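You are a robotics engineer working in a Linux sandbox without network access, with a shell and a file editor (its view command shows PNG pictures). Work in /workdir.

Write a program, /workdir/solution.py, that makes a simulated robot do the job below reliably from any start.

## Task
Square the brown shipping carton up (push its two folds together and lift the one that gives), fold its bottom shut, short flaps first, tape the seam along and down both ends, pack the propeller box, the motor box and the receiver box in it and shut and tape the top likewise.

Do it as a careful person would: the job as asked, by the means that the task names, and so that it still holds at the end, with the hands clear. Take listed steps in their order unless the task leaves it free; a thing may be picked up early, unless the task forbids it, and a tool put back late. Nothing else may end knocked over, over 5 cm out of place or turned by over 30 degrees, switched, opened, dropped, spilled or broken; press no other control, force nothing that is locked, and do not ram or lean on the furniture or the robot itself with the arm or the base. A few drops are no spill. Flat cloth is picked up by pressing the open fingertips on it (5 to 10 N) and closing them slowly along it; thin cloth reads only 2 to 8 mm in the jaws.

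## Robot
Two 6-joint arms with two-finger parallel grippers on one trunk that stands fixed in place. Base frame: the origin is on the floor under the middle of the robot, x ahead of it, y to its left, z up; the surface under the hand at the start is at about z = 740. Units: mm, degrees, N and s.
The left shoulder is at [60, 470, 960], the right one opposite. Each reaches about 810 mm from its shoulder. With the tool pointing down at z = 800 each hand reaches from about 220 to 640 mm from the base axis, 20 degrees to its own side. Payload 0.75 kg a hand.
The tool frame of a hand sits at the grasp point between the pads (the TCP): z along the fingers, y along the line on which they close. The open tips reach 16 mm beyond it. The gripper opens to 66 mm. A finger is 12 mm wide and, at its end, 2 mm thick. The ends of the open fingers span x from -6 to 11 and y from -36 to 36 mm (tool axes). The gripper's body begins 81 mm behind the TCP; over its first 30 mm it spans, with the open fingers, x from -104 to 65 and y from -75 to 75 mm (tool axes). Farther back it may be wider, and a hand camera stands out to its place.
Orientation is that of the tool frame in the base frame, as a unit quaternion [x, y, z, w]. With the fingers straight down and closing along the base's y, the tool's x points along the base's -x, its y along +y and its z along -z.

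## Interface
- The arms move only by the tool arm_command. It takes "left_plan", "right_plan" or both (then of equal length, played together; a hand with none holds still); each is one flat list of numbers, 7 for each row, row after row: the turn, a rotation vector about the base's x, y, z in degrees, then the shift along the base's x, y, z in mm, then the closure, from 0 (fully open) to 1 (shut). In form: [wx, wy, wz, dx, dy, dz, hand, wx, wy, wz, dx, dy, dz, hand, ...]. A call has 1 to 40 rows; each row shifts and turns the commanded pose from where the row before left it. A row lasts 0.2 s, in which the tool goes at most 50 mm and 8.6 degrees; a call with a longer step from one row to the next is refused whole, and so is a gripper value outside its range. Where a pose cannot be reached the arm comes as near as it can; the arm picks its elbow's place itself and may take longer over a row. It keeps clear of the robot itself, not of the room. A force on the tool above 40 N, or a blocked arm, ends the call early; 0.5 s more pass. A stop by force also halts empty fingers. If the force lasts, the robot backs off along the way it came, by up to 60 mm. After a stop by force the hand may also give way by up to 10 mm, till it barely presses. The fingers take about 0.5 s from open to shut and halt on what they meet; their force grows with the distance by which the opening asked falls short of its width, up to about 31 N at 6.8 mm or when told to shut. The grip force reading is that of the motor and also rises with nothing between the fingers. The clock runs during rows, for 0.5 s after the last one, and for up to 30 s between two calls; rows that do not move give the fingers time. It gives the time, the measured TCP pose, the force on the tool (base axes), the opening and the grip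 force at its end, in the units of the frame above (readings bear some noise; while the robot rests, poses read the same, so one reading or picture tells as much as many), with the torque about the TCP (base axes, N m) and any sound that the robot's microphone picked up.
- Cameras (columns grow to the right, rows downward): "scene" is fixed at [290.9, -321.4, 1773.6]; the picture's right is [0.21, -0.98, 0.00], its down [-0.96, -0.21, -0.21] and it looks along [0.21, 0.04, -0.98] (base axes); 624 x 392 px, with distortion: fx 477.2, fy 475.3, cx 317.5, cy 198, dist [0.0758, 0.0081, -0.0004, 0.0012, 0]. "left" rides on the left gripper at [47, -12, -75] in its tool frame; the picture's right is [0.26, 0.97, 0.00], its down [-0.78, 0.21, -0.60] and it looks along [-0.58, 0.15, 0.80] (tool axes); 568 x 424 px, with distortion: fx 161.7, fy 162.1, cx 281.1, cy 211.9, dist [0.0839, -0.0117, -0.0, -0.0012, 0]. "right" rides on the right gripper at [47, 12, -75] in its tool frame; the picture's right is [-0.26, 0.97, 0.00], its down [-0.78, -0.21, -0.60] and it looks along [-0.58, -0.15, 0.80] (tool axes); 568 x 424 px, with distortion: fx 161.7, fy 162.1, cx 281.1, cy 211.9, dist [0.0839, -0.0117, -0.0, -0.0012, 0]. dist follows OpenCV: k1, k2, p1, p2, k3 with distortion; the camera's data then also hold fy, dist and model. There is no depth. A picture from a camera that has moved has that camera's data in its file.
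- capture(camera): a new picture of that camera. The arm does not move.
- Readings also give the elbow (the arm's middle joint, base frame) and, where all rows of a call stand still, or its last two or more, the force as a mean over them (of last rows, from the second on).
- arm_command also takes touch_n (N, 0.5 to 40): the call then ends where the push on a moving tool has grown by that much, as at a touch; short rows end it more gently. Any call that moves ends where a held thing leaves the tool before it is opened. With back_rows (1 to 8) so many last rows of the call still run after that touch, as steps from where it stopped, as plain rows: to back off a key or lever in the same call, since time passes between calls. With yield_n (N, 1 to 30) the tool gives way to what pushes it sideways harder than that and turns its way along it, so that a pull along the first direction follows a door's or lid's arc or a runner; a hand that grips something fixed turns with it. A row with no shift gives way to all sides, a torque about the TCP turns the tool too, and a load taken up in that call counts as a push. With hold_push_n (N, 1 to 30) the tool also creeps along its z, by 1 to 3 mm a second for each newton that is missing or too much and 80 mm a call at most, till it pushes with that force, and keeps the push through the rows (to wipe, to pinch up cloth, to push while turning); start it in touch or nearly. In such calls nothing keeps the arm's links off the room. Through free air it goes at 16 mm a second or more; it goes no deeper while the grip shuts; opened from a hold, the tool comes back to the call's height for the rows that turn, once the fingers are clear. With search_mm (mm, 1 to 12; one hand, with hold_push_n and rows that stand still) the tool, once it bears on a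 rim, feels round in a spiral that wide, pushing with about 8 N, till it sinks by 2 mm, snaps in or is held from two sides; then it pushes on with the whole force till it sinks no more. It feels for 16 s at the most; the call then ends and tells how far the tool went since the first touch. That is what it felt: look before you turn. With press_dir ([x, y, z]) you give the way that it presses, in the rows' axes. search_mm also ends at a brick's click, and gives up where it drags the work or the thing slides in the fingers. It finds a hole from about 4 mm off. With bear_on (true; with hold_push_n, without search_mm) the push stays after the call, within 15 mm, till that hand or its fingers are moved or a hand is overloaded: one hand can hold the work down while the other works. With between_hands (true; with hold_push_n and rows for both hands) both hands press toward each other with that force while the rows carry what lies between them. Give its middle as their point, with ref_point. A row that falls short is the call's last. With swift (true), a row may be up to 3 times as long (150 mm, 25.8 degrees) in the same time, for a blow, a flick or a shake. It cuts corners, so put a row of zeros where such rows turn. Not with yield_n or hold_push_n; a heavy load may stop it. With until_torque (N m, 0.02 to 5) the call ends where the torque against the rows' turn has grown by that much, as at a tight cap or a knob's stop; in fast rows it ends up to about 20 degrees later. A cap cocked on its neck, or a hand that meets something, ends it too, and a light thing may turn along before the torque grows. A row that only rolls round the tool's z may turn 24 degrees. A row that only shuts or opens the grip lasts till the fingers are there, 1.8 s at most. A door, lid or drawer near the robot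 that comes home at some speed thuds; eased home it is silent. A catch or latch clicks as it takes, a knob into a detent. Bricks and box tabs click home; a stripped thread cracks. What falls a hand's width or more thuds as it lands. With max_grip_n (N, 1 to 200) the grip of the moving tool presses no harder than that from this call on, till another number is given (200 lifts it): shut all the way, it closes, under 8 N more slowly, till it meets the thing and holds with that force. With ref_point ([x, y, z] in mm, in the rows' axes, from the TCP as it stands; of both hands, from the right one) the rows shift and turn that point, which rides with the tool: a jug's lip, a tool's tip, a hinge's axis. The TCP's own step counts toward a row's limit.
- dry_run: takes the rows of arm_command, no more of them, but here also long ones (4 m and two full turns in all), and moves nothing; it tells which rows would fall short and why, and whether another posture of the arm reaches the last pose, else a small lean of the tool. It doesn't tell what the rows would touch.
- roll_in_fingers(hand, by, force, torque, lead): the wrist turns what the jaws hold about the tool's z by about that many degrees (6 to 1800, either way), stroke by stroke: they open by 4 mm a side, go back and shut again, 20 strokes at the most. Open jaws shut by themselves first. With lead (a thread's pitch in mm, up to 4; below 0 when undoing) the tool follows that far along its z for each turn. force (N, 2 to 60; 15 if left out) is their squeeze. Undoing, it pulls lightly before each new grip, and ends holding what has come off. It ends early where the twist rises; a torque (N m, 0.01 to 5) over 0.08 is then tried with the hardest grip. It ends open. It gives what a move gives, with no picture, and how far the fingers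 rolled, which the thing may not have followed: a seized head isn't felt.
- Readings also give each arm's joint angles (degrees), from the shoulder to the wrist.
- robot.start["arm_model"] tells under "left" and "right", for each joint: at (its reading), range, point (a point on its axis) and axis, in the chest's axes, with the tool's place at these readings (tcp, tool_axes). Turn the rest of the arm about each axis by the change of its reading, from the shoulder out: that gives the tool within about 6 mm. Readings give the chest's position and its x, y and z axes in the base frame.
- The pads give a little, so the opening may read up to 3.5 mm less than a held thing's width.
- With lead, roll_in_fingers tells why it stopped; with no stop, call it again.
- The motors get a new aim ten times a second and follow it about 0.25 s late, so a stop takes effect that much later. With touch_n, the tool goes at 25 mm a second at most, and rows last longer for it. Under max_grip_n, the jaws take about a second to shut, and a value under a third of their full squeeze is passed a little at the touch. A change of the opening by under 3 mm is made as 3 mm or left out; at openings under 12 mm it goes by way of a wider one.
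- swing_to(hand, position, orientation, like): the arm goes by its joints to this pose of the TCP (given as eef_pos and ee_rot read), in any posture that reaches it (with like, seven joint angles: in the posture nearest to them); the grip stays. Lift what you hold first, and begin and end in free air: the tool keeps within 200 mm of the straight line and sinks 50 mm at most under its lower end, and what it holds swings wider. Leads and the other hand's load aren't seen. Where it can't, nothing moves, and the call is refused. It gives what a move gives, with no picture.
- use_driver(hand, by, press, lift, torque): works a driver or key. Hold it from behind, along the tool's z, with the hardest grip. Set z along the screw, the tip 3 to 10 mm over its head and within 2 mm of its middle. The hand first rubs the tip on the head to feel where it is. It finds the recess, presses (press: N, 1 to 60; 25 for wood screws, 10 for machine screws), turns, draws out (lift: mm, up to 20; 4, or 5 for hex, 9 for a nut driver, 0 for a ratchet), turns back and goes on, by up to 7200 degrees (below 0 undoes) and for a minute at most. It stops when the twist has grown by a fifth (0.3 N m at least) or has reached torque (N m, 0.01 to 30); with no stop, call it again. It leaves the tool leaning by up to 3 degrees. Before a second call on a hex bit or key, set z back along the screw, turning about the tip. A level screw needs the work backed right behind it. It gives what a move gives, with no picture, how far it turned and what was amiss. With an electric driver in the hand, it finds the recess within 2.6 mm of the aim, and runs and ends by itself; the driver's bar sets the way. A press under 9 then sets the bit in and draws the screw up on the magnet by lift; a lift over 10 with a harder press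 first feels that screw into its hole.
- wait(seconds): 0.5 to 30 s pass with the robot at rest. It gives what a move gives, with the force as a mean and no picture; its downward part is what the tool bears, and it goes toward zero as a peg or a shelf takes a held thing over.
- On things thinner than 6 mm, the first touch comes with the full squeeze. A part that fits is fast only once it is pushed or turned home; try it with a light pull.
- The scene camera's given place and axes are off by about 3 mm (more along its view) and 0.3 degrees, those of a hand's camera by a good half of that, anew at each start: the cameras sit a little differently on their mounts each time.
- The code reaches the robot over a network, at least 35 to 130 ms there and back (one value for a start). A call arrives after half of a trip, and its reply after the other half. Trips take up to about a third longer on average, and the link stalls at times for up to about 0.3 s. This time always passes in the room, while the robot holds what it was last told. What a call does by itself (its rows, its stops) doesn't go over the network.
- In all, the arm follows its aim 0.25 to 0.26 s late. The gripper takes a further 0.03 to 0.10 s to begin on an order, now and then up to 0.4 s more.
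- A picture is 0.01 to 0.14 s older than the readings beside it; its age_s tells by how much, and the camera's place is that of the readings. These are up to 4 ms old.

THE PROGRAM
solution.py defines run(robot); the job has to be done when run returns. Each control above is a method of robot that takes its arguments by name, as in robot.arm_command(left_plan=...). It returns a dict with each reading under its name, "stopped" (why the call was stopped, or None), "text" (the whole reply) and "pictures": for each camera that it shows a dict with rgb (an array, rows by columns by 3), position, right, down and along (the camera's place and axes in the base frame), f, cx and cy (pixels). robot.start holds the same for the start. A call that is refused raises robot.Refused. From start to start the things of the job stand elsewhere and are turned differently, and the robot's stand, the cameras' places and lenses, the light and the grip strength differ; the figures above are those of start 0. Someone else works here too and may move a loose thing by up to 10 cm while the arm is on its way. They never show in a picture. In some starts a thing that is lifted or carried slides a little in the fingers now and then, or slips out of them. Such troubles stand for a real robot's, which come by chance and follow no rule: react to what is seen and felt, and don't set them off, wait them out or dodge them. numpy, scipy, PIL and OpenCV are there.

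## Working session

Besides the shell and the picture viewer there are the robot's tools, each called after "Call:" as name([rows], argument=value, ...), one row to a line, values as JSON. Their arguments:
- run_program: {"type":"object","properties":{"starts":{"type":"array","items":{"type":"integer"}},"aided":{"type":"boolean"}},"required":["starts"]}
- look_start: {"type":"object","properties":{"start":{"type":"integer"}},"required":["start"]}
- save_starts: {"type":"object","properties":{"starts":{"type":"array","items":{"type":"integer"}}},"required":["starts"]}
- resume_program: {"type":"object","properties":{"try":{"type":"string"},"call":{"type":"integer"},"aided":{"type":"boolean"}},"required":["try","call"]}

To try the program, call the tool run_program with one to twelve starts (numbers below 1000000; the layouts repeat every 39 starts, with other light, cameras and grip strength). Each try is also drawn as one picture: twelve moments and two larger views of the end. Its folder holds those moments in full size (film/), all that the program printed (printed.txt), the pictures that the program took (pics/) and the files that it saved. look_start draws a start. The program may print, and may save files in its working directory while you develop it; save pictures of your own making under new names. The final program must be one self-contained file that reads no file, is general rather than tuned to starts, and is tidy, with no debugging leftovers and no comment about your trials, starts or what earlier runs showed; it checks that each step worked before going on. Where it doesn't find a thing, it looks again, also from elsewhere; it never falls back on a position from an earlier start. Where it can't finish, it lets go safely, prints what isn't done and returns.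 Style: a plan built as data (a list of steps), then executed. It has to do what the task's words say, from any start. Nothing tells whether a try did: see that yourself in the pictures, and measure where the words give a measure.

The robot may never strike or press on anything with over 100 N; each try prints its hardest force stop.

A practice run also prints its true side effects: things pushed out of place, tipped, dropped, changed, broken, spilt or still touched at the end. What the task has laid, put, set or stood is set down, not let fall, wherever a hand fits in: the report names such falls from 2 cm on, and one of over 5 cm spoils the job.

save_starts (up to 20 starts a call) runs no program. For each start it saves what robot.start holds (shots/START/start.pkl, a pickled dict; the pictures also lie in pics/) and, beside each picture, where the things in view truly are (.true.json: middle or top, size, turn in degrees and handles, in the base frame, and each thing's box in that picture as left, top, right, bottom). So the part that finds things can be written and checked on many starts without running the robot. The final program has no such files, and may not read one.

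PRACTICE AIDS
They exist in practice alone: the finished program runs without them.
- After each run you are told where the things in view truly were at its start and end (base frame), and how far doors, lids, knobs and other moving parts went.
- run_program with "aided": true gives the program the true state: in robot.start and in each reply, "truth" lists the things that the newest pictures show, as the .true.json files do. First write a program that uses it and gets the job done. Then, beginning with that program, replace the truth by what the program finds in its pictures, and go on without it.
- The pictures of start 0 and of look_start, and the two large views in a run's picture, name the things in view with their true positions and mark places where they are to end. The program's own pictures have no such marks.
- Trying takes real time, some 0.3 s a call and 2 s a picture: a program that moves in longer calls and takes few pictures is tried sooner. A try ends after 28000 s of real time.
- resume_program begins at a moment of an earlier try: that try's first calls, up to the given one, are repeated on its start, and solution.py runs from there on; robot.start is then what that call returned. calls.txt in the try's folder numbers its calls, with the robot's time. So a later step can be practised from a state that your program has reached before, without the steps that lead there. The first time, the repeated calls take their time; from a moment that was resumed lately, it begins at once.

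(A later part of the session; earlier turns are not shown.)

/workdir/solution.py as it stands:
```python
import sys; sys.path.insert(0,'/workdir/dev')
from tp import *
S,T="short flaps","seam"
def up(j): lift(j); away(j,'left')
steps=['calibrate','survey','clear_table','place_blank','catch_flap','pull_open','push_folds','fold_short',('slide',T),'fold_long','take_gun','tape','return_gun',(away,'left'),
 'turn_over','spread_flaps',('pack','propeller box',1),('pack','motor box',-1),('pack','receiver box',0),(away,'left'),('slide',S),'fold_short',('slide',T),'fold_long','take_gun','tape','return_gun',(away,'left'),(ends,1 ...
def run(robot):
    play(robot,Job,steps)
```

```bash
cd /workdir; for d in runs/04[5-9]* runs/05[0-9]*; do echo "$d $(grep -o 'steps=.*' $d/solution.py | cut -c1-150)"; grep -h "LBF=\(6\|7\|8\|9[1-9]\|1[0-9][0-9]\)\|RBF=\(6\|7\|8\|9[1-9]\|1[0-9][0-9]\)" $d/log.txt | cut -c1-130 | head -5; done 2>/dev/null | head -70; awk '/^== fold_short/{n++} n==1' runs/069_start9/log.txt | head -16 | cut -c1-170;  awk '/^== fold_short/{n++} n==2' runs/069_start9/log.txt | head -12 | cut -c1-170
```

```text
runs/045_start31 
runs/046_start31 
    truth [365.0, -14.0, 877.0] -167.0 89 BBF=-25 LBF=68 RBF=74 BW=93 LW=87 RW=87
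    truth [365.0, -13.0, 876.0] -168.0 90 BBF=-25 LBF=68 RBF=74 BW=93 LW=87 RW=87
    truth [363.0, -15.0, 876.0] -168.0 90 BBF=6 fBF=6 LBF=68 RBF=74 BTF=2 BW=90 LW=90 RW=90
    truth [364.0, -23.0, 876.0] -168.0 90 BBF=7 fBF=6 LBF=68 RBF=74 BTF=4 BW=90 LW=90 RW=90
    truth [365.0, -28.0, 876.0] -167.0 90 BBF=6 fBF=5 LBF=68 RBF=74 BW=91 LW=89 RW=89
runs/047_start31 
    truth [287.0, 87.0, 876.0] -127.0 90 BBF=-24 LBF=133 RBF=123 BW=92 LW=88 RW=88
    truth [287.0, 87.0, 876.0] -127.0 90 BBF=-24 LBF=136 RBF=124 BW=92 LW=88 RW=88
    truth [271.0, 68.0, 876.0] -127.0 90 BBF=-24 LBF=91 RBF=114 BW=92 LW=88 RW=88
    truth [271.0, 68.0, 877.0] -127.0 90 BBF=-24 LBF=79 RBF=116 BW=92 LW=88 RW=88
    truth [272.0, 69.0, 876.0] -127.0 90 BBF=-24 LBF=79 RBF=73 BW=92 LW=88 RW=88
runs/048_start31 
    truth [287.0, 87.0, 876.0] -128.0 90 BBF=-23 LBF=159 RBF=160 BW=92 LW=88 RW=88
    truth [287.0, 87.0, 876.0] -128.0 90 BBF=-23 LBF=103 RBF=103 BW=92 LW=88 RW=88
    truth [427.0, 3.0, 876.0] -165.0 90 BBF=-24 LBF=103 RBF=103 BW=92 LW=88 RW=88
    truth [428.0, 3.0, 876.0] -165.0 90 BBF=-24 LBF=102 RBF=102 BW=92 LW=88 RW=88
    truth [428.0, 1.0, 877.0] -165.0 90 BBF=14 fBF=8 LBF=101 RBF=101 BW=92 LW=88 RW=88
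runs/049_start31 
    truth [408.0, -4.0, 876.0] -165.0 90 BBF=-24 LBF=103 RBF=103 BW=92 LW=88 RW=88
    truth [407.0, -1.0, 876.0] -166.0 90 BBF=-24 LBF=101 RBF=102 BW=92 LW=88 RW=88
runs/050_start31 
    truth [287.0, 88.0, 876.0] -128.0 90 BBF=-24 LBF=103 RBF=103 BW=92 LW=88 RW=88
    truth [319.0, 80.0, 876.0] -137.0 90 BBF=-24 LBF=103 RBF=103 BW=92 LW=88 RW=88
    truth [351.0, 60.0, 876.0] -146.0 90 BBF=-24 LBF=103 RBF=103 BW=92 LW=88 RW=88
    truth [382.0, 31.0, 876.0] -155.0 90 BBF=-24 LBF=103 RBF=103 BW=92 LW=88 RW=88
    truth [413.0, -3.0, 876.0] -165.0 90 BBF=-24 LBF=103 RBF=103 BW=92 LW=88 RW=88
runs/051_start31 steps=[(fric,{'left':(0,88,1),'right':(0,88,1)}),(fric,{'left':(0,47,1),'right':(0,65,1)})]
    truth [412.0, 1.0, 876.0] -166.0 90 BBF=-24 LBF=102 RBF=102 BW=92 LW=88 RW=88
    truth [416.0, 0.0, 876.0] -166.0 90 BBF=-24 LBF=102 RBF=102 BW=92 LW=88 RW=88
    truth [394.0, -5.0, 876.0] -167.0 90 BBF=-24 LBF=102 RBF=102 BW=92 LW=88 RW=88
    truth [390.0, -6.0, 894.0] -166.0 88 BBF=-24 LBF=98 RBF=98 BW=92 LW=88 RW=88
    truth [390.0, -6.0, 876.0] -166.0 89 BBF=-24 LBF=95 RBF=96 BW=92 LW=88 RW=88
runs/052_start31 steps=[(fric,47,1,0,-20,18),(fric,75,1,0,20),(fric,82,1,0,-20),(fric,47,1,1,20),(fric,47,-1,0,-20),(fric,70,-1,0,20),true_carton]
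    truth [388.0, 0.0, 876.0] -166.0 90 BBF=-24 LBF=94 RBF=95 BW=92 LW=88 RW=88
    truth [387.0, 5.0, 876.0] -167.0 90 BBF=-24 LBF=94 RBF=95 BW=92 LW=88 RW=88
    truth [372.0, 4.0, 876.0] -166.0 90 BBF=-24 LBF=94 RBF=95 BW=92 LW=88 RW=88
    truth [390.0, 8.0, 876.0] -166.0 90 BBF=-24 LBF=94 RBF=95 BW=92 LW=88 RW=88
    truth [391.0, 11.0, 876.0] -165.0 90 BBF=-24 LBF=94 RBF=95 BW=92 LW=88 RW=88
runs/053_start31 steps=['fold_long','take_gun']
    truth [390.0, -5.0, 876.0] -167.0 90 BBF=36 LBF=94 RBF=95 BW=92 LW=88 RW=88
    truth [390.0, -5.0, 876.0] -166.0 90 BBF=90 LBF=94 RBF=95 BW=92 LW=88 RW=88
    truth [390.0, -6.0, 876.0] -166.0 90 BBF=90 fBF=29 LBF=94 RBF=95 BTF=2 BW=92 LW=88 RW=88
    truth [390.0, -7.0, 876.0] -166.0 90 BBF=90 fBF=59 LBF=94 RBF=95 BTF=3 BW=92 RW=88
    truth [390.0, -7.0, 876.0] -166.0 90 BBF=90 fBF=87 LBF=94 RBF=95 BTF=3 BW=92 LW=88 RW=88
runs/054_start31 steps=[fix,approach,(roll,(-136,-50,72)),(roll,(-135,-50,72,3)),(roll,(-135,-25,72,3)),(roll,(-135,0,72,3),(-132,8,72,2,-2),(-123,12,72,0,-5)),(roll,(
runs/055_start31 steps=[fix,approach,(roll,(-136,-50,68)),(roll,(-135,-50,68,3)),(roll,(-135,-25,60,3)),(roll,(-135,0,52,3),(-132,8,50,2,-2),(-123,12,50,0,-4)),(roll,(
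    truth [389.0, -4.0, 876.0] -166.0 90 BBF=90 fBF=87 LBF=94 RBF=95 BW=92 LW=88 RW=88
    truth [389.0, -4.0, 876.0] -166.0 90 BBF=90 fBF=87 LBF=94 RBF=95 BW=92 LW=88 RW=88
    truth [389.0, -4.0, 876.0] -166.0 90 BBF=90 fBF=87 LBF=94 RBF=95 BW=92 LW=88 RW=88
    truth [389.0, -4.0, 876.0] -166.0 90 BBF=90 fBF=87 LBF=94 RBF=95 BW=92 LW=88 RW=88
    truth [389.0, -4.0, 876.0] -166.0 90 BBF=90 fBF=87 LBF=94 RBF=95 BW=92 LW=88 RW=88
runs/056_start31 steps=[('slide',(360,-160,-142)),'fold_long','take_gun',approach,(roll,(-136,-50,70),(-133,-50,70,4)),(roll,(-133,-25,62,4),(-133,0,54,3),(-131,12,52,
    truth [309.0, -92.0, 877.0] -143.0 88 BBF=-25 LBF=100 RBF=101 BW=92 LW=88 RW=88
    truth [310.0, -93.0, 876.0] -143.0 90 BBF=-25 LBF=100 RBF=101 BW=92 LW=88 RW=88
    truth [312.0, -93.0, 876.0] -143.0 89 BBF=37 LBF=100 RBF=100 BW=92 LW=88 RW=88
    truth [310.0, -93.0, 876.0] -143.0 90 BBF=90 LBF=100 RBF=100 fTF=2 BW=92 LW=88 RW=88
    truth [311.0, -93.0, 876.0] -143.0 90 BBF=90 fBF=27 LBF=100 RBF=100 fTF=2 BW=92 LW=88 RW=88
runs/057_start31 steps=[(roll,(s,8,psi,0,-10)) for s,psi in ((0,55),(15,55),(30,55),(45,55),(60,53),(80,50),(100,45),(112,40))]+[
    truth [305.0, -85.0, 876.0] -145.0 90 BBF=90 fBF=90 LBF=100 RBF=99 fTF=6 BW=92 LW=88 RW=88
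    truth [306.0, -85.0, 876.0] -145.0 90 BBF=90 fBF=90 LBF=100 RBF=99 fTF=5 BW=92 LW=88 RW=88
    truth [306.0, -86.0, 876.0] -145.0 90 BBF=90 fBF=90 LBF=100 RBF=99 fTF=5 BW=92 LW=88 RW=88
    truth [306.0, -86.0, 876.0] -145.0 90 BBF=90 fBF=90 LBF=100 RBF=99 fTF=5 BW=92 LW=88 RW=88
    truth [306.0, -86.0, 876.0] -145.0 90 BBF=90 fBF=90 LBF=100 RBF=99 fTF=5 BW=92 LW=88 RW=88
runs/058_start31 steps=[firm,(roll,(-150,-62,75),(-134,-62,75),(-128,-62,75,7)),(roll,(-128,-40,68,7)),(roll,(-128,-20,62,7)),(roll,(-128,-2,56,7),(-124,8,54,5,-3),(-1
    truth [310.0, -93.0, 876.0] -143.0 90 BBF=90 fBF=88 LBF=99 RBF=100 fTF=2 BW=92 LW=88 RW=88
    truth [310.0, -93.0, 876.0] -143.0 90 BBF=90 fBF=88 LBF=99 RBF=100 fTF=2 BW=92 LW=88 RW=88
    truth [310.0, -93.0, 876.0] -143.0 90 BBF=90 fBF=88 LBF=98 RBF=100 fTF=2 BW=92 LW=88 RW=88
    truth [310.0, -93.0, 876.0] -143.0 90 BBF=90 fBF=88 LBF=97 RBF=100 fTF=2 BW=92 LW=88 RW=88
== fold_short
   route left 1
[134 211s]  L p[466 138 1025] e[2 1 -10] r[1 1 -1] F[-16 9 -6] w66
[135 213s]  L p[466 136 1030] e[2 -1 -5] r[0 0 0] F[15 -9 3] w66
   route right 1
[136 216s]  R p[247 -79 1030] e[-3 -3 -9] r[-2 1 0] F[-4 -7 -2] w66
[137 217s]  R p[251 -76 1036] e[0 1 -3] r[0 0 0] F[1 2 -3] w66
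[138 218s]  L p[465 137 1004] e[1 0 1] r[0 -1 0] F[18 -10 4] w66 R p[250 -79 1004] e[0 -2 -2] r[0 0 0] F[-1 0 3] w66
[139 219s]  R p[251 -78 1005] e[1 -1 -1] r[0 0 0] F[-2 -7 -2] w66
[141 230s]  L p[425 100 896] e[2 4 4] r[0 -1 0] F[-6 0 5] w66 R p[290 -37 889] e[-2 -2 -2] r[0 0 0] F[-2 -5 1] w66
    truth [294.0, 90.0, 876.0] -134.0 90 BBF=-24 LBF=159 RBF=160 BW=92 LW=88 RW=88
[143 233s]  L p[406 79 1029] e[1 1 5] r[0 -1 0] F[-10 10 -4] w66 R p[309 -15 1023] e[-1 2 -4] r[0 0 0] F[0 1 -5] w66
   route left 3
[144 237s]  L p[237 439 1053] e[-3 -1 3] r[-1 -2 -1] F[3 -1 4] w66
   route right 3
[145 241s]  R p[242 -440 1055] e[2 0 5] r[0 -1 0] F[4 1 2] w66
== fold_short
   route left 1
[339 573s]  L p[461 144 941] e[-1 0 -8] r[1 0 0] F[-12 7 -3] w66
   route right 1
[340 577s]  R p[249 -78 949] e[-7 -3 -3] r[0 0 1] F[-2 -7 -1] w66
[341 578s]  L p[464 143 917] e[1 -1 0] r[0 0 0] F[1 -2 4] w66 R p[255 -76 919] e[-1 -1 -1] r[0 0 0] F[0 0 4] w66
[343 588s]  L p[403 83 820] e[-19 -20 15] r[-1 1 1] F[-13 -1 24] w66 R p[307 -22 824] e[11 10 19] r[3 -2 1] F[6 4 16] w66
    truth [291.0, 92.0, 792.0] 46.0 90 BBF=90 fBF=90 LBF=90 RBF=90 BTF=-31 fTF=-32 LTF=131 RTF=127 BW=92 LW=88 RW=88
[345 592s]  L p[407 85 933] e[1 1 -4] r[1 0 0] F[1 -2 -5] w66 R p[312 -14 934] e[-1 1 -6] r[0 0 0] F[1 0 -6] w66
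   route left 1
[346 595s]  L p[239 437 1053] e[-1 -3 3] r[-1 -1 0] F[4 -1 3] w66
   route right 1
```

```bash
cd /workdir; ls; ls dev; wc -l dev/*.py; cat solution.py; cat dev/tp.py; cat dev/rig.py
```

```text
dev
pics
runs
shots
solution.py
start0
v
L
V
__pycache__
core.py
crop.py
eye.py
fric.py
geo.py
gun.py
job.py
job_066.py
job_067.py
lay.py
lib.py
mo.py
mont.py
ortho.py
plan.py
rig.py
tp.py
   266 dev/core.py
    12 dev/crop.py
   510 dev/eye.py
    29 dev/fric.py
    15 dev/geo.py
    14 dev/gun.py
   721 dev/job.py
   456 dev/job_066.py
   543 dev/job_067.py
    12 dev/lay.py
   161 dev/lib.py
   106 dev/mo.py
    10 dev/mont.py
    16 dev/ortho.py
    18 dev/plan.py
   106 dev/rig.py
    83 dev/tp.py
  3078 total
import sys; sys.path.insert(0,'/workdir/dev')
from tp import *
S,T="short flaps","seam"
def up(j): lift(j); away(j,'left')
steps=['calibrate','survey','clear_table','place_blank','catch_flap','pull_open','push_folds','fold_short',('slide',T),'fold_long','take_gun','tape','return_gun',(away,'left'),
 'turn_over','spread_flaps',('pack','propeller box',1),('pack','motor box',-1),('pack','receiver box',0),(away,'left'),('slide',S),'fold_short',('slide',T),'fold_long','take_gun','tape','return_gun',(away,'left'),(ends,1,-1)]
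def run(robot):
    play(robot,Job,steps)
from rig import *; from job import *
import mo
def gp(j,s,h,psi,fs=0,fz=0):
    t=heading(j.carton[2]); return (*gun_pose(j.top+s*t+h*Z,t,psi,*getattr(j,'held',())),None,fs*t+fz*Z)
def true_gun(j):
    g=j.robot.tr('scene','right').get('red tape gun'); a=j.body['right']
    if type(j.robot.r).__name__=='Fake': return
    c,G=mo.guntruth(g,a.R@GUN_TOOL.T); j.held=G.T@(a.p-c),G.T@a.R
def approach(j):
    j.travel(right=gp(j,-120,70,40)); true_gun(j)
    j.travel(right=gp(j,-158,-50,70),within=4); true_gun(j)
def roll(j,*pts,speed=8,cams=('scene',)):
    j.body.move(right=[gp(j,*p) for p in pts],speed=speed); j.robot.tr(*cams)
def aside(j):
    b=j.body; n=heading(j.carton[2]+90); u=heading(j.carton[2])
    b.move(left=[b.shift('left',0,None,-4*Z),b.shift('left',-62*n-30*u,None,-4*Z),b.shift('left',-62*n-30*u,None,-13*Z)],speed=12); j.robot.tr()
def peek(j,hand,spot,out):
    """look at a spot from the side out"""
    rng=np.random.default_rng(1); place,axes=j.eyes.mounts[hand]; best=(-9,)
    other=HANDS[hand=='left']; sol=np.concatenate([j.obstacles(),limb(other,j.body[other].q,j.loads[other])])
    for _ in range(3000):
        d=unit(out+rng.normal(size=3)*.55); 
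        if d@out<.4: continue
        R=Rotation.random(random_state=rng).as_matrix()
        if R@axes[:,2]@-d<.75: continue
        p=spot+d*rng.uniform(120,220)-R@place
        if ease(hand,p,R)<12: continue
        w=min(distance(skin(limb(hand,inverse(hand,p,R),[]),30),sol),35)+10*(d@out)
        if w>best[0]: best=w,p,R
    print('   peek',best[0]); j.travel(**{hand:best[1:]},within=99); j.robot.tr(hand)
def lift(j):
    j.body.move(left=[j.body.shift('left',0,None,NO_PUSH),j.body.shift('left',60*Z-30*heading(j.carton[2]+90))],speed=20); j.robot.tr()
def away(j,h): j.travel(**{h:AWAY[h]},within=99)
def ends(j,*sides):
    u=heading(j.carton[2])
    for s in sides: h=HANDS[s<0]; peek(j,h,j.top+s*125*u-35*Z,s*u); away(j,h)
def gt(j,*cams):
    T=j.robot.truth; j.robot.truth={}
    for c in cams or ('right',): j.robot.capture(camera=c)
    g=j.robot.truth.get('red tape gun'); a=j.body['right']
    if not g or type(j.robot.r).__name__=='Fake': return
    c=A(g['centre']); hd=A(g['handles'][0]); 
    c,G=mo.guntruth(g,turn(Z*g['yaw'])); z=G.T@a.R[:,2]
    print('    gun',c,g['yaw'],'tilt',g.get('tilt'),'nose %.0f'%math.degrees(G[2,0]),'tcp',(G.T@(a.p-c)).round(),'lam %.0f'%math.degrees(math.atan2(z[0],-z[2])),'yax',(G.T@a.R[:,1]*57).round())
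def hop(j,by=-66,s=0,f=14):
    b=j.body; n=heading(j.carton[2]+90); u=heading(j.carton[2]); d=by*n+s*u
    b.move(left=[b.shift('left',0,None,NO_PUSH),b.shift('left',18*Z),b.shift('left',18*Z+d),b.shift('left',d),b.shift('left',d,None,-f*Z)],speed=14); j.robot.tr()
R_=lambda *p,**k:(roll,*p)
def quiet_gun(j,cam='right'):
    j.robot.truth={}; j.robot.capture(camera=cam); g=j.robot.truth.get('red tape gun'); a=j.body['right']
    if type(j.robot.r).__name__=='Fake': return A([0,0,0])
    c,G=mo.guntruth(g,a.R@j.held[1].T); j.held=G.T@(a.p-c),G.T@a.R
    t=heading(j.carton[2]); B=A([t,np.cross(Z,t),Z]); loc=B@(c+G@ROLLER-j.top); cc=j.robot.truth.get('c',{})
    print('      ro',loc.round(),'psi %.0f cant %.0f yaw %.0f'%(math.degrees(math.atan2(-G[2,0],G[2,1])),math.degrees(G[2,2]),math.degrees(G[:,2]@t)),'tcp',j.held[0].round(),rotvec(j.held[1]@GUN_TOOL.T).round(),cc.get('centre'),cc.get('yaw'))
    return loc
def lay(j,*segs):
    n=heading(j.carton[2]+90); j.bias=getattr(j,'bias',0)
    for seg in segs:
        pts=[gp(j,*p) for p in (seg if isinstance(seg,list) else [seg])]
        j.body.move(right=[(p[0]+j.bias*n,*p[1:]) for p in pts],speed=8)
        j.bias-=0.6*quiet_gun(j)[1]; 
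def along(j,ds):
    b=j.body; d=ds*heading(j.carton[2])
    b.move(left=[b.shift('left',0,None,-7*Z),b.shift('left',d),b.shift('left',d,None,-14*Z)],speed=10); j.robot.tr()

def seetop(j):
    j.see_carton(j.carton,(8,8,3,2,0,0,0,0)); j.top[:2]=j.carton[:2]; print('    true',j.robot.truth.get('c inside top') or [ (k,v) for k,v in j.robot.truth.items() if 'inside' in k])
def approach(j):
    j.held=GUN_GRIP,GUN_TOOL
    j.travel(right=gp(j,-162,-55,88),within=3); quiet_gun(j)
    j.body.go(right=gp(j,-150,-60,88)); quiet_gun(j)

def pack(j,name,side,lean=10):
    j.robot.tr(); b=j.robot.truth[name]; j.pick(at(b['centre'],740),b['yaw'],b['size'],lean); j.stow(b['size'],side); print(j.robot.tr('left','scene').get(name))
def collect(j):
    j.body.go(**AWAY,by_joints=True,within=99)
    first=j.eyes.look(); print(find_blank(first),find_blank.info)
    j.calibrate()
    j.body.go(**OVERVIEW,by_joints=True,within=99)
    V={c:j.eyes.look(c) for c in ('left','right')}; q={h:j.body[h].q for h in HANDS}
    j.body.go(**AWAY,by_joints=True,within=99)
    V['scene']=j.eyes.look(); V['left2']=j.eyes.look('left'); V['right2']=j.eyes.look('right')
    pickle.dump((V,q,j.robot.truth),open('views.pk','wb'))
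"""dev harness: logging, truth, resume, fake robot"""
import sys, os, pickle, traceback, time; sys.path.insert(0,'/workdir/dev')
import core
from core import *
import lib
np.set_printoptions(precision=1, suppress=True, linewidth=170)
def log(self,reply,plans):
    out=f"[{self.robot.n} {reply['time_s']:.0f}s] {(reply['stopped'] or '')[:60]}{self.heard}{[(k[:22],v) for k,v in reply.items() if 'reach' in k or 'short' in k] or ''}"
    for h in plans:
        a=self[h]; i=lambda v:' '.join('%.0f'%x for x in v)
        out+=f" {h[0].upper()} p[{i(a.p)}] e[{i(a.p-a.goal[0])}] r[{i(rotvec(a.R@a.goal[1].T))}] F[{i(a.force)}] w{a.width:.0f}"
    print(out.replace('-0 ','0 ').replace('-0]','0]'))
Body.log=log
class Count:
    def __init__(s,robot,n=0): s.r=robot; s.n=n; s.start=robot.start; s.Refused=robot.Refused; s.truth={}; s.note(s.start)
    def note(s,r):
        for t in r.get('truth',[]) or []: s.truth[t['name'].replace('brown shipping carton','c').strip()]=t
    def __getattr__(s,k):
        if k.startswith('__'): raise AttributeError(k)
        def f(**kw):
            s.n+=1; r=getattr(s.r,k)(**kw); s.note(r); return r
        return f
    def __reduce__(s): return (int,(s.n,))
    def tr(s,*cams):
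        if isinstance(s.r,Fake): return s.truth
        s.truth={}
        for c in cams or ('scene',): s.capture(camera=c)
        c=s.truth.get('c',{}); sh=lambda k:''.join(w[0] for w in k.split()).upper().replace('F','f',1) if k.startswith('front') else ''.join(w[0] for w in k.split()).upper()
        an={k[2:]:t['now'] for k,t in s.truth.items() if 'now' in t}
        print('    truth',*[c[k] for k in ('centre','yaw','tilt') if k in c],' '.join(f'{sh(k)}={v:.0f}' for k,v in sorted(an.items(),key=lambda kv:kv[0].split()[1:]+[kv[0]]) if abs(v)>1.5))
        g=s.truth.get('red tape gun'); job=getattr(Count,'job',None)
        if g and job and g['centre'][2]>790:
            import mo,job as J; a=job.body['right']; c,G=mo.guntruth(g,a.R@J.GUN_TOOL.T); ro=c+G@J.ROLLER; loc=''
            if hasattr(job,'top'): t=heading(job.carton[2]); loc=A([t,np.cross(Z,t),Z])@(ro-job.top)
            print('    roller',ro.round(),loc,'psi %.0f'%math.degrees(math.atan2(-G[2,0],G[2,1])),'cant %.0f'%math.degrees(G[2,2]),'tcp',(G.T@(a.p-c)).round(),'slip',rotvec(G.T@a.R@J.GUN_TOOL.T).round())
        for k in s.truth:
            if not k.startswith('c') and k not in ('red tape gun','leaflet','motor box','propeller box','receiver box'): print('    ',s.truth[k])
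        return s.truth
    def gun(s,p,axes,slip,share):
        import mo,job as J; job=Count.job; t=heading(job.carton[2]); B=A([t,np.cross(Z,t),Z]); top=getattr(job,'top',Z); out='      ro %s slip %s %.2f'%((B@(p+axes@J.ROLLER-top)).round(),slip.round(),share)
        g=s.truth.pop('red tape gun',None); c=s.truth.get('c')
        if g and c and not isinstance(s.r,Fake):
            cc,G=mo.guntruth(g,axes); t=heading(c['yaw']); B=A([t,np.cross(Z,t),Z]); top=at(A(c['centre'])+86.75*B[1],top[2])
            out+=' true %s psi %.0f cant %.0f'%((B@(cc+G@J.ROLLER-top)).round(),math.degrees(math.atan2(-G[2,0],G[2,1])),math.degrees(G[2,2]))
        print(out.replace('. ',' ').replace('.]',']'))
class Fake:
    Refused=ValueError
    def __init__(s,start):
        s.start=pickle.load(open(f'/workdir/shots/{start}/start.pkl','rb')); s.t=0
        import lay; s.start['truth']=list(lay.load(start).values())
        s.q={h:Arm(h,s.start).q for h in HANDS}; s.cmd={h:forward(h,s.q[h]-SAG) for h in HANDS}; s.w={h:66 for h in HANDS}; s.clear=None
        s.HP={h:{} for h in HANDS}
    def pts(s,h):
        w=int(s.w[h]/11+.5)*11
        if w not in s.HP[h]: s.HP[h][w]=lib.handpts(h,w)
        p,R=forward(h,s.q[h]); P=s.HP[h][w]; return p+P@R.T,P[:,2]<-12
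    def fat(s):
        names=[f.name for f in traceback.extract_stack()]; return 45. if 'pick' in names or 'park' in names or 'pack' in names else 23. if {'take_gun','tape','return_gun'}&set(names) else 0
    def reply(s):
        r={'stopped':None,'time_s':s.t,'pictures':s.start['pictures']}
        for h in HANDS:
            p,R=forward(h,s.q[h]); j=s.q[h]*([-1,1,1,-1,1,-1] if h=='left' else 1)
            r.update({h+'_eef_pos':p,h+'_ee_rot':Rotation.from_matrix(R).as_quat(),h+'_width':max(s.w[h],3. if not s.fat() else s.fat()),h+'_wrist_force':[0,0,0],h+'_joint angles':np.insert(j,2,0)})
        return r
    def arm_command(s,**kw):
        pl={h:A(kw[h+'_plan']).reshape(-1,7) for h in HANDS if h+'_plan' in kw}; m=[999]*4; q6={h:999 for h in pl}
        for i in range(len(next(iter(pl.values())))):
            for h,P in pl.items():
                r=P[i]; assert norm(r[:3])<8.6 and norm(r[3:6])<50,r
                p,R=s.cmd[h]; s.cmd[h]=(p+r[3:6],turn(r[:3])@R); q=inverse(h,*s.cmd[h],s.q[h]); assert q is not None
                q=q+SAG; d=q-s.q[h]; s.q[h]=s.q[h]+np.sign(d)*np.maximum(abs(d)-FRICTION,0); s.w[h]=66*(1-r[6]); q6[h]=min(q6[h],abs(q[4]))
            (a,ua),(b,ub)=s.pts('left'),s.pts('right'); both=np.vstack([a[ua],b[ub]])
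            c=[lib.gap(a,b),np.maximum(both[:,0]-172,both[:,2]-835).min(),both[:,2].min()-740,999 if s.clear is None else lib.gap(both,s.clear)]
            m=np.minimum(m,c); s.t+=.2
        s.t+=.6
        print('        hh %.0f plat %.0f tab %.0f thing %.0f'%tuple(m),*[f'{h[0]}{s.q[h].round().astype(int)} q6>{q6[h]:.0f}' for h in pl])
        return s.reply()
    def capture(s,camera): return s.reply()
    def wait(s,seconds): s.t+=seconds; return s.reply()
def play(robot,Job,steps,state=None):
    """steps: list of (name, args...)"""
    if not isinstance(robot,Fake): sys.stdout=open('log.txt','w',buffering=1)
    if state:
        job=pickle.load(open('/workdir/runs/'+state,'rb')); rb=Count(robot,job.robot); job.robot=job.body.robot=job.eyes.robot=rb
    else: rb=Count(robot); job=Job(rb)
    Count.job=job
    for st in steps:
        st=st if isinstance(st,tuple) else (st,); name=st[0] if isinstance(st[0],str) else st[0].__name__
        print('==',name,*st[1:])
        try: getattr(job,st[0])(*st[1:]) if isinstance(st[0],str) else st[0](job,*st[1:])
        except Exception: print(traceback.format_exc()[-700:]); break
        if not isinstance(robot,Fake): pickle.dump(job,open(f'{rb.n}.pkl','wb')); print('   saved',rb.n)
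    return job
def draw(view,solids,error=np.zeros(6),found=None,sc=2):
    import eye
    im=cv2.resize(np.clip(view.rgb,0,255).astype(np.uint8)[:,:,::-1],None,fx=sc,fy=sc,interpolation=cv2.INTER_CUBIC)
    i,w,r=eye.rim(solids,4); P=np.einsum('ni,nij->nj',w,solids[i]); o=view.place+error[:3]
    ok=(eye.entry(solids,o,P-o)>0.995)&((P-o)@view.axes[:,2]>.4*norm(P-o,axis=1))
    for u in view.pixels(P[ok],error): cv2.circle(im,tuple(int(x) for x in (u+.5)*sc),0,(255,0,0),1)
    if found is not None:
        for u in found[1]: cv2.circle(im,tuple(int(x) for x in (u+.5)*sc),2,(0,0,255),-1)
    return im
def things(path):
    import json
    d=json.load(open(path)); d=d['things'] if isinstance(d,dict) else d
    return {t['name'].replace('brown shipping carton','c').strip():t for t in d}
```

```bash
cd /workdir; cat dev/core.py
```

```text
import math

import cv2
import numpy as np
from scipy.optimize import least_squares
from scipy.spatial.transform import Rotation

A = np.array
X, Y, Z = np.eye(3)
norm = np.linalg.norm
TABLE = 740.0
HANDS = ("left", "right")


class Trouble(Exception):
    """A step did not work."""


# ---------------------------------------------------------------- geometry

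def unit(v):
    return A(v, float) / norm(v)


def level(v):
    return unit(v * A([1, 1, 0]))


def cs(deg):
    return math.cos(math.radians(deg)), math.sin(math.radians(deg))


def wrap(deg, period=360):
    return (deg + period / 2) % period - period / 2


def turn(vector):
    return Rotation.from_rotvec(np.radians(vector)).as_matrix()


def rotvec(R):
    return np.degrees(Rotation.from_matrix(R).as_rotvec())


def heading(deg):
    return A([*cs(deg), 0])


def bearing(v):
    return math.degrees(math.atan2(v[1], v[0]))


def at(p, z):
    return A([p[0], p[1], z], float)


def tool(z, y):
    """Tool axes with the fingers along z, closing as nearly as possible along y."""
    z = unit(z)
    y = unit(y - z * (y @ z))
    return np.column_stack([np.cross(y, z), y, z])


def lowest(R, width=66):
    """How far the fingertips reach below the grasp point."""
    return -min(R[2] @ [x, y * (width / 2 + 3), 16] for x in (-3, 10) for y in (-1, 1))


def leaning(toward, lean, y):
    """Tool axes that point down, the tips swung by lean toward a level direction."""
    k, s = cs(lean)
    return tool(s * toward - k * Z, y)


# ---------------------------------------------------------------- arms

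SHOULDER = {"left": A([60, 470, 960.0]), "right": A([60, -470, 960.0])}
UPPER_ARM, FOREARM, HAND, TIP, SPAN = A([59.5, 0, 300]), 300.0, 199.8, 16.0, 66.0
LIMITS = A([[-175, -104, 2, -175, -105, -175], [175, 70, 178, 175, 126, 175]])
FRICTION = A([0.12, 0.58, 0.47, 0.22, 0.25, 0.18])
SAG = A([0, 0.7, 0.5, 0, 0, 0])
COMPLIANCE = A([0.8, 0.22, 0.26, 1.2, 0.4, 1.2])
NO_PUSH = np.zeros(3)


def forward(hand, q):
    upper = turn(Z * q[0]) @ turn(Y * q[1])
    fore = upper @ turn(Y * q[2])
    R = fore @ turn(Z * q[3]) @ turn(Y * q[4]) @ turn(Z * q[5])
    return SHOULDER[hand] + upper @ UPPER_ARM + FOREARM * fore[:, 2] + HAND * R[:, 2], R


def inverse(hand, p, R, near=None):
    """Joint angles for a pose (wrist bent down, or nearest to near); None if out of reach."""
    w = p - HAND * R[:, 2] - SHOULDER[hand]
    d, up = norm(w), norm(UPPER_ARM)
    if not 100 < d < up + FOREARM - 1:
        return None
    crank = math.atan2(UPPER_ARM[0], UPPER_ARM[2])
    pitch = math.atan2(norm(w[:2]), w[2]) - math.acos((up ** 2 + d * d - FOREARM ** 2) / (2 * up * d))
    elbow = math.pi - math.acos((up ** 2 + FOREARM ** 2 - d * d) / (2 * up * FOREARM))
    arm = np.degrees([math.atan2(w[1], w[0]), pitch - crank, elbow + crank])
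    M = (turn(Z * arm[0]) @ turn(Y * (arm[1] + arm[2]))).T @ R
    wrist = np.degrees([math.atan2(M[1, 2], M[0, 2]), math.acos(np.clip(M[2, 2], -1, 1)),
                        math.atan2(M[2, 1], -M[2, 0])])
    flipped = wrap(wrist * [1, -1, 1] + [180, 0, 180])
    if near is not None and abs(wrap(flipped - near[3:])).sum() < abs(wrap(wrist - near[3:])).sum():
        wrist = flipped
    return np.r_[arm, wrist]


def give(hand, q, forces):
    """By how many degrees the joints give when the hand exerts forces, each at a point in tool axes."""
    forces = [(point, force) for point, force in forces if force.any()]
    if not forces:
        return np.zeros(6)
    poses = [forward(hand, q + step) for step in np.eye(7, 6)]
    work = A([sum((p + R @ point) @ force for point, force in forces) for p, R in poses])
    return COMPLIANCE * (work[:6] - work[6]) / math.radians(1000)


def ease(hand, p, R):
    """Degrees by which a pose keeps clear of the joint limits and of a straight wrist."""
    q = inverse(hand, p, R)
    if q is None:
        return -99
    return min(*(q - LIMITS[0]), *(LIMITS[1] - q), q[2] - 40, 168 - q[2], q[4] - 8, 160 - abs(q[3]))


class Arm:
    """One arm: its readings, and the rows that lead it to a pose despite sag and joint friction."""
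    push, point, weight, bent = NO_PUSH, NO_PUSH, (NO_PUSH, NO_PUSH), np.zeros(6)

    def __init__(self, hand, reply):
        self.hand, self.offset = hand, np.zeros(6)
        self.read(reply)
        self.sag, self.side, self.grip, self.push = SAG.copy(), np.zeros(6), 0.0, NO_PUSH
        self.command = forward(hand, self.q - SAG)
        self.aim, self.goal = self.q, (self.p, self.R)

    def read(self, reply):
        hand = self.hand
        self.width, self.force = reply[hand + "_width"], A(reply[hand + "_wrist_force"])
        joints = A(reply[hand + "_joint angles"])[[0, 1, 3, 4, 5, 6]]
        if hand == "left":
            joints = joints * [-1, 1, 1, -1, 1, -1]
        q = inverse(hand, A(reply[hand + "_eef_pos"]), Rotation.from_quat(reply[hand + "_ee_rot"]).as_matrix(), joints)
        self.q = (joints if q is None else q) + self.offset
        self.p, self.R = forward(hand, self.q)

    def correct(self, by):
        """Take into account that the joints truly stand by this much beyond their readings."""
        self.offset, self.q, self.aim = self.offset + by, self.q + by, self.aim + by
        self.goal = self.p, self.R = forward(self.hand, self.q)

    def solve(self, p, R, near):
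        q = inverse(self.hand, p, R, near)
        if q is None or (q < LIMITS[0]).any() or (q > LIMITS[1]).any():
            raise Trouble(f"the {self.hand} hand cannot reach {p.round()}")
        return q

    def line(self, q0, p, R, steps):
        """Joint angles along the straight way from q0 to a pose."""
        p0, R0 = forward(self.hand, q0)
        way = [q0]
        for t in np.arange(1, steps + 1) / steps:
            way.append(self.solve(p0 + t * (p - p0), turn(t * rotvec(R @ R0.T)) @ R0, way[-1]))
            if abs(way[-1] - way[-2]).max() > 60:
                raise Trouble(f"the {self.hand} wrist would whip round near {p.round()}")
        return way[1:]

    def row(self, q, grip, push):
        bent = give(self.hand, q, [(self.point, push), self.weight])
        loaded = q + bent
        self.side = np.clip(self.side + (loaded - self.aim - self.bent) / 0.08, -1, 1)
        self.aim, self.bent, self.grip, self.push = q, bent, grip, push
        (p0, R0), (p, R) = self.command, forward(self.hand, loaded - self.offset - self.sag + FRICTION * self.side)
        step = np.r_[rotvec(R @ R0.T), p - p0]
        step /= max(1, norm(step[:3]) / 8.5, norm(step[3:]) / 49)
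        self.command = p0 + step[3:], turn(step[:3]) @ R0
        return [*step, grip]

    def learn(self):
        """After a move through free air: take what is left of the error for sag."""
        gain = 0.5 if norm(self.p - self.goal[0]) < 6 else 0.85
        self.sag = np.clip(self.sag + gain * wrap(self.q - self.aim) * (abs(self.side) > 0.9), SAG - 1.5, SAG + 1.5)
        if abs(self.q[4]) < 15:
            self.sag[[3, 5]] = 0
        self.aim = self.q

    def halt(self):
        self.command, self.goal = forward(self.hand, self.q - self.offset), (self.p, self.R)
        self.aim, self.side, self.bent, self.push = self.q, np.zeros(6), np.zeros(6), NO_PUSH


class Body:
    """Both arms. A waypoint is (position, axes, closure, force to exert); None keeps what the one before had."""

    def __init__(self, robot):
        self.robot = robot
        self.arms = {hand: Arm(hand, robot.start) for hand in HANDS}

    def __getitem__(self, hand):
        return self.arms[hand]

    def rows(self, plans, speed, by_joints):
        count = max(map(len, plans.values()))
        state = {hand: (self[hand].aim, *self[hand].goal, self[hand].grip, self[hand].push) for hand in plans}
        ways = {hand: [] for hand in plans}
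        for i in range(count):
            targets, steps = {}, 1
            for hand, plan in plans.items():
                q0, *old = state[hand]
                new = (*plan[min(i, len(plan) - 1)], None, None, None)
                p, R, grip, push = targets[hand] = [o if n is None else n for o, n in zip(old, new)]
                poses = [forward(hand, q0), (p, R)]
                steps = max(steps, math.ceil(norm(push - old[3]) / 5))
                if by_joints:
                    poses = [forward(hand, q) for q in np.linspace(q0, self[hand].solve(p, R, None), 9)]
                for (p0, R0), (p1, R1) in zip(poses, poses[1:]):
                    need = max(norm(p1 - p0) / speed, norm(rotvec(R1 @ R0.T)) / min(6.5, 1.5 + speed / 4))
                    steps = max(steps, math.ceil(need * (len(poses) - 1) - 1e-3))
            for hand, (p, R, grip, push) in targets.items():
                arm, (q0, *_, push0) = self[hand], state[hand]
                way = np.linspace(q0, arm.solve(p, R, None), steps + 1)[1:] if by_joints else arm.line(q0, p, R, steps)
                ways[hand] += [(q, grip, f) for q, f in zip(way, np.linspace(push0, push, steps + 1)[1:])]
                state[hand] = way[-1], p, R, grip, push
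        for hand in plans:
            self[hand].goal = state[hand][1:3]
        return {hand: [self[hand].row(*step) for step in way] for hand, way in ways.items()}

    def move(self, speed=36, hold=0, by_joints=False, free=False, **plans):
        """Play waypoints at speed mm a row. Returns False if the robot stopped short."""
        rows = self.rows({h: p if isinstance(p, list) else [p] for h, p in plans.items()}, speed, by_joints)
        for hand in rows:
            rows[hand] += [[0] * 6 + [self[hand].grip]] * hold
        self.heard = ""
        for first in range(0, len(rows[hand]), 40):
            reply = self.robot.arm_command(
                **{h + "_plan": [float(v) for row in r[first:first + 40] for v in row] for h, r in rows.items()})
            self.heard += str(reply.get("heard") or "")
            if reply["stopped"]:
                break
        for hand, arm in self.arms.items():
            arm.read(reply)
            if reply["stopped"]:
                arm.halt()
            elif hand in rows and free:
                arm.learn()
        self.log(reply, plans)
        return not reply["stopped"]

    def log(self, reply, plans): pass

    def go(self, within=2.5, **how):
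        """Move through free air and make up for what is left of the error."""
        if not self.move(free=True, **how):
            raise Trouble("a hand met something on its way")
        for _ in range(2):
            off = {h: (None,) for h in HANDS if h in how and norm(self[h].p - self[h].goal[0]) > within}
            if off:
                self.move(speed=3, free=True, **off)

    def shift(self, hand, by, grip=None, push=None):
        """The waypoint that lies by a step from the hand's last one."""
        return self[hand].goal[0] + by, None, grip, push
```

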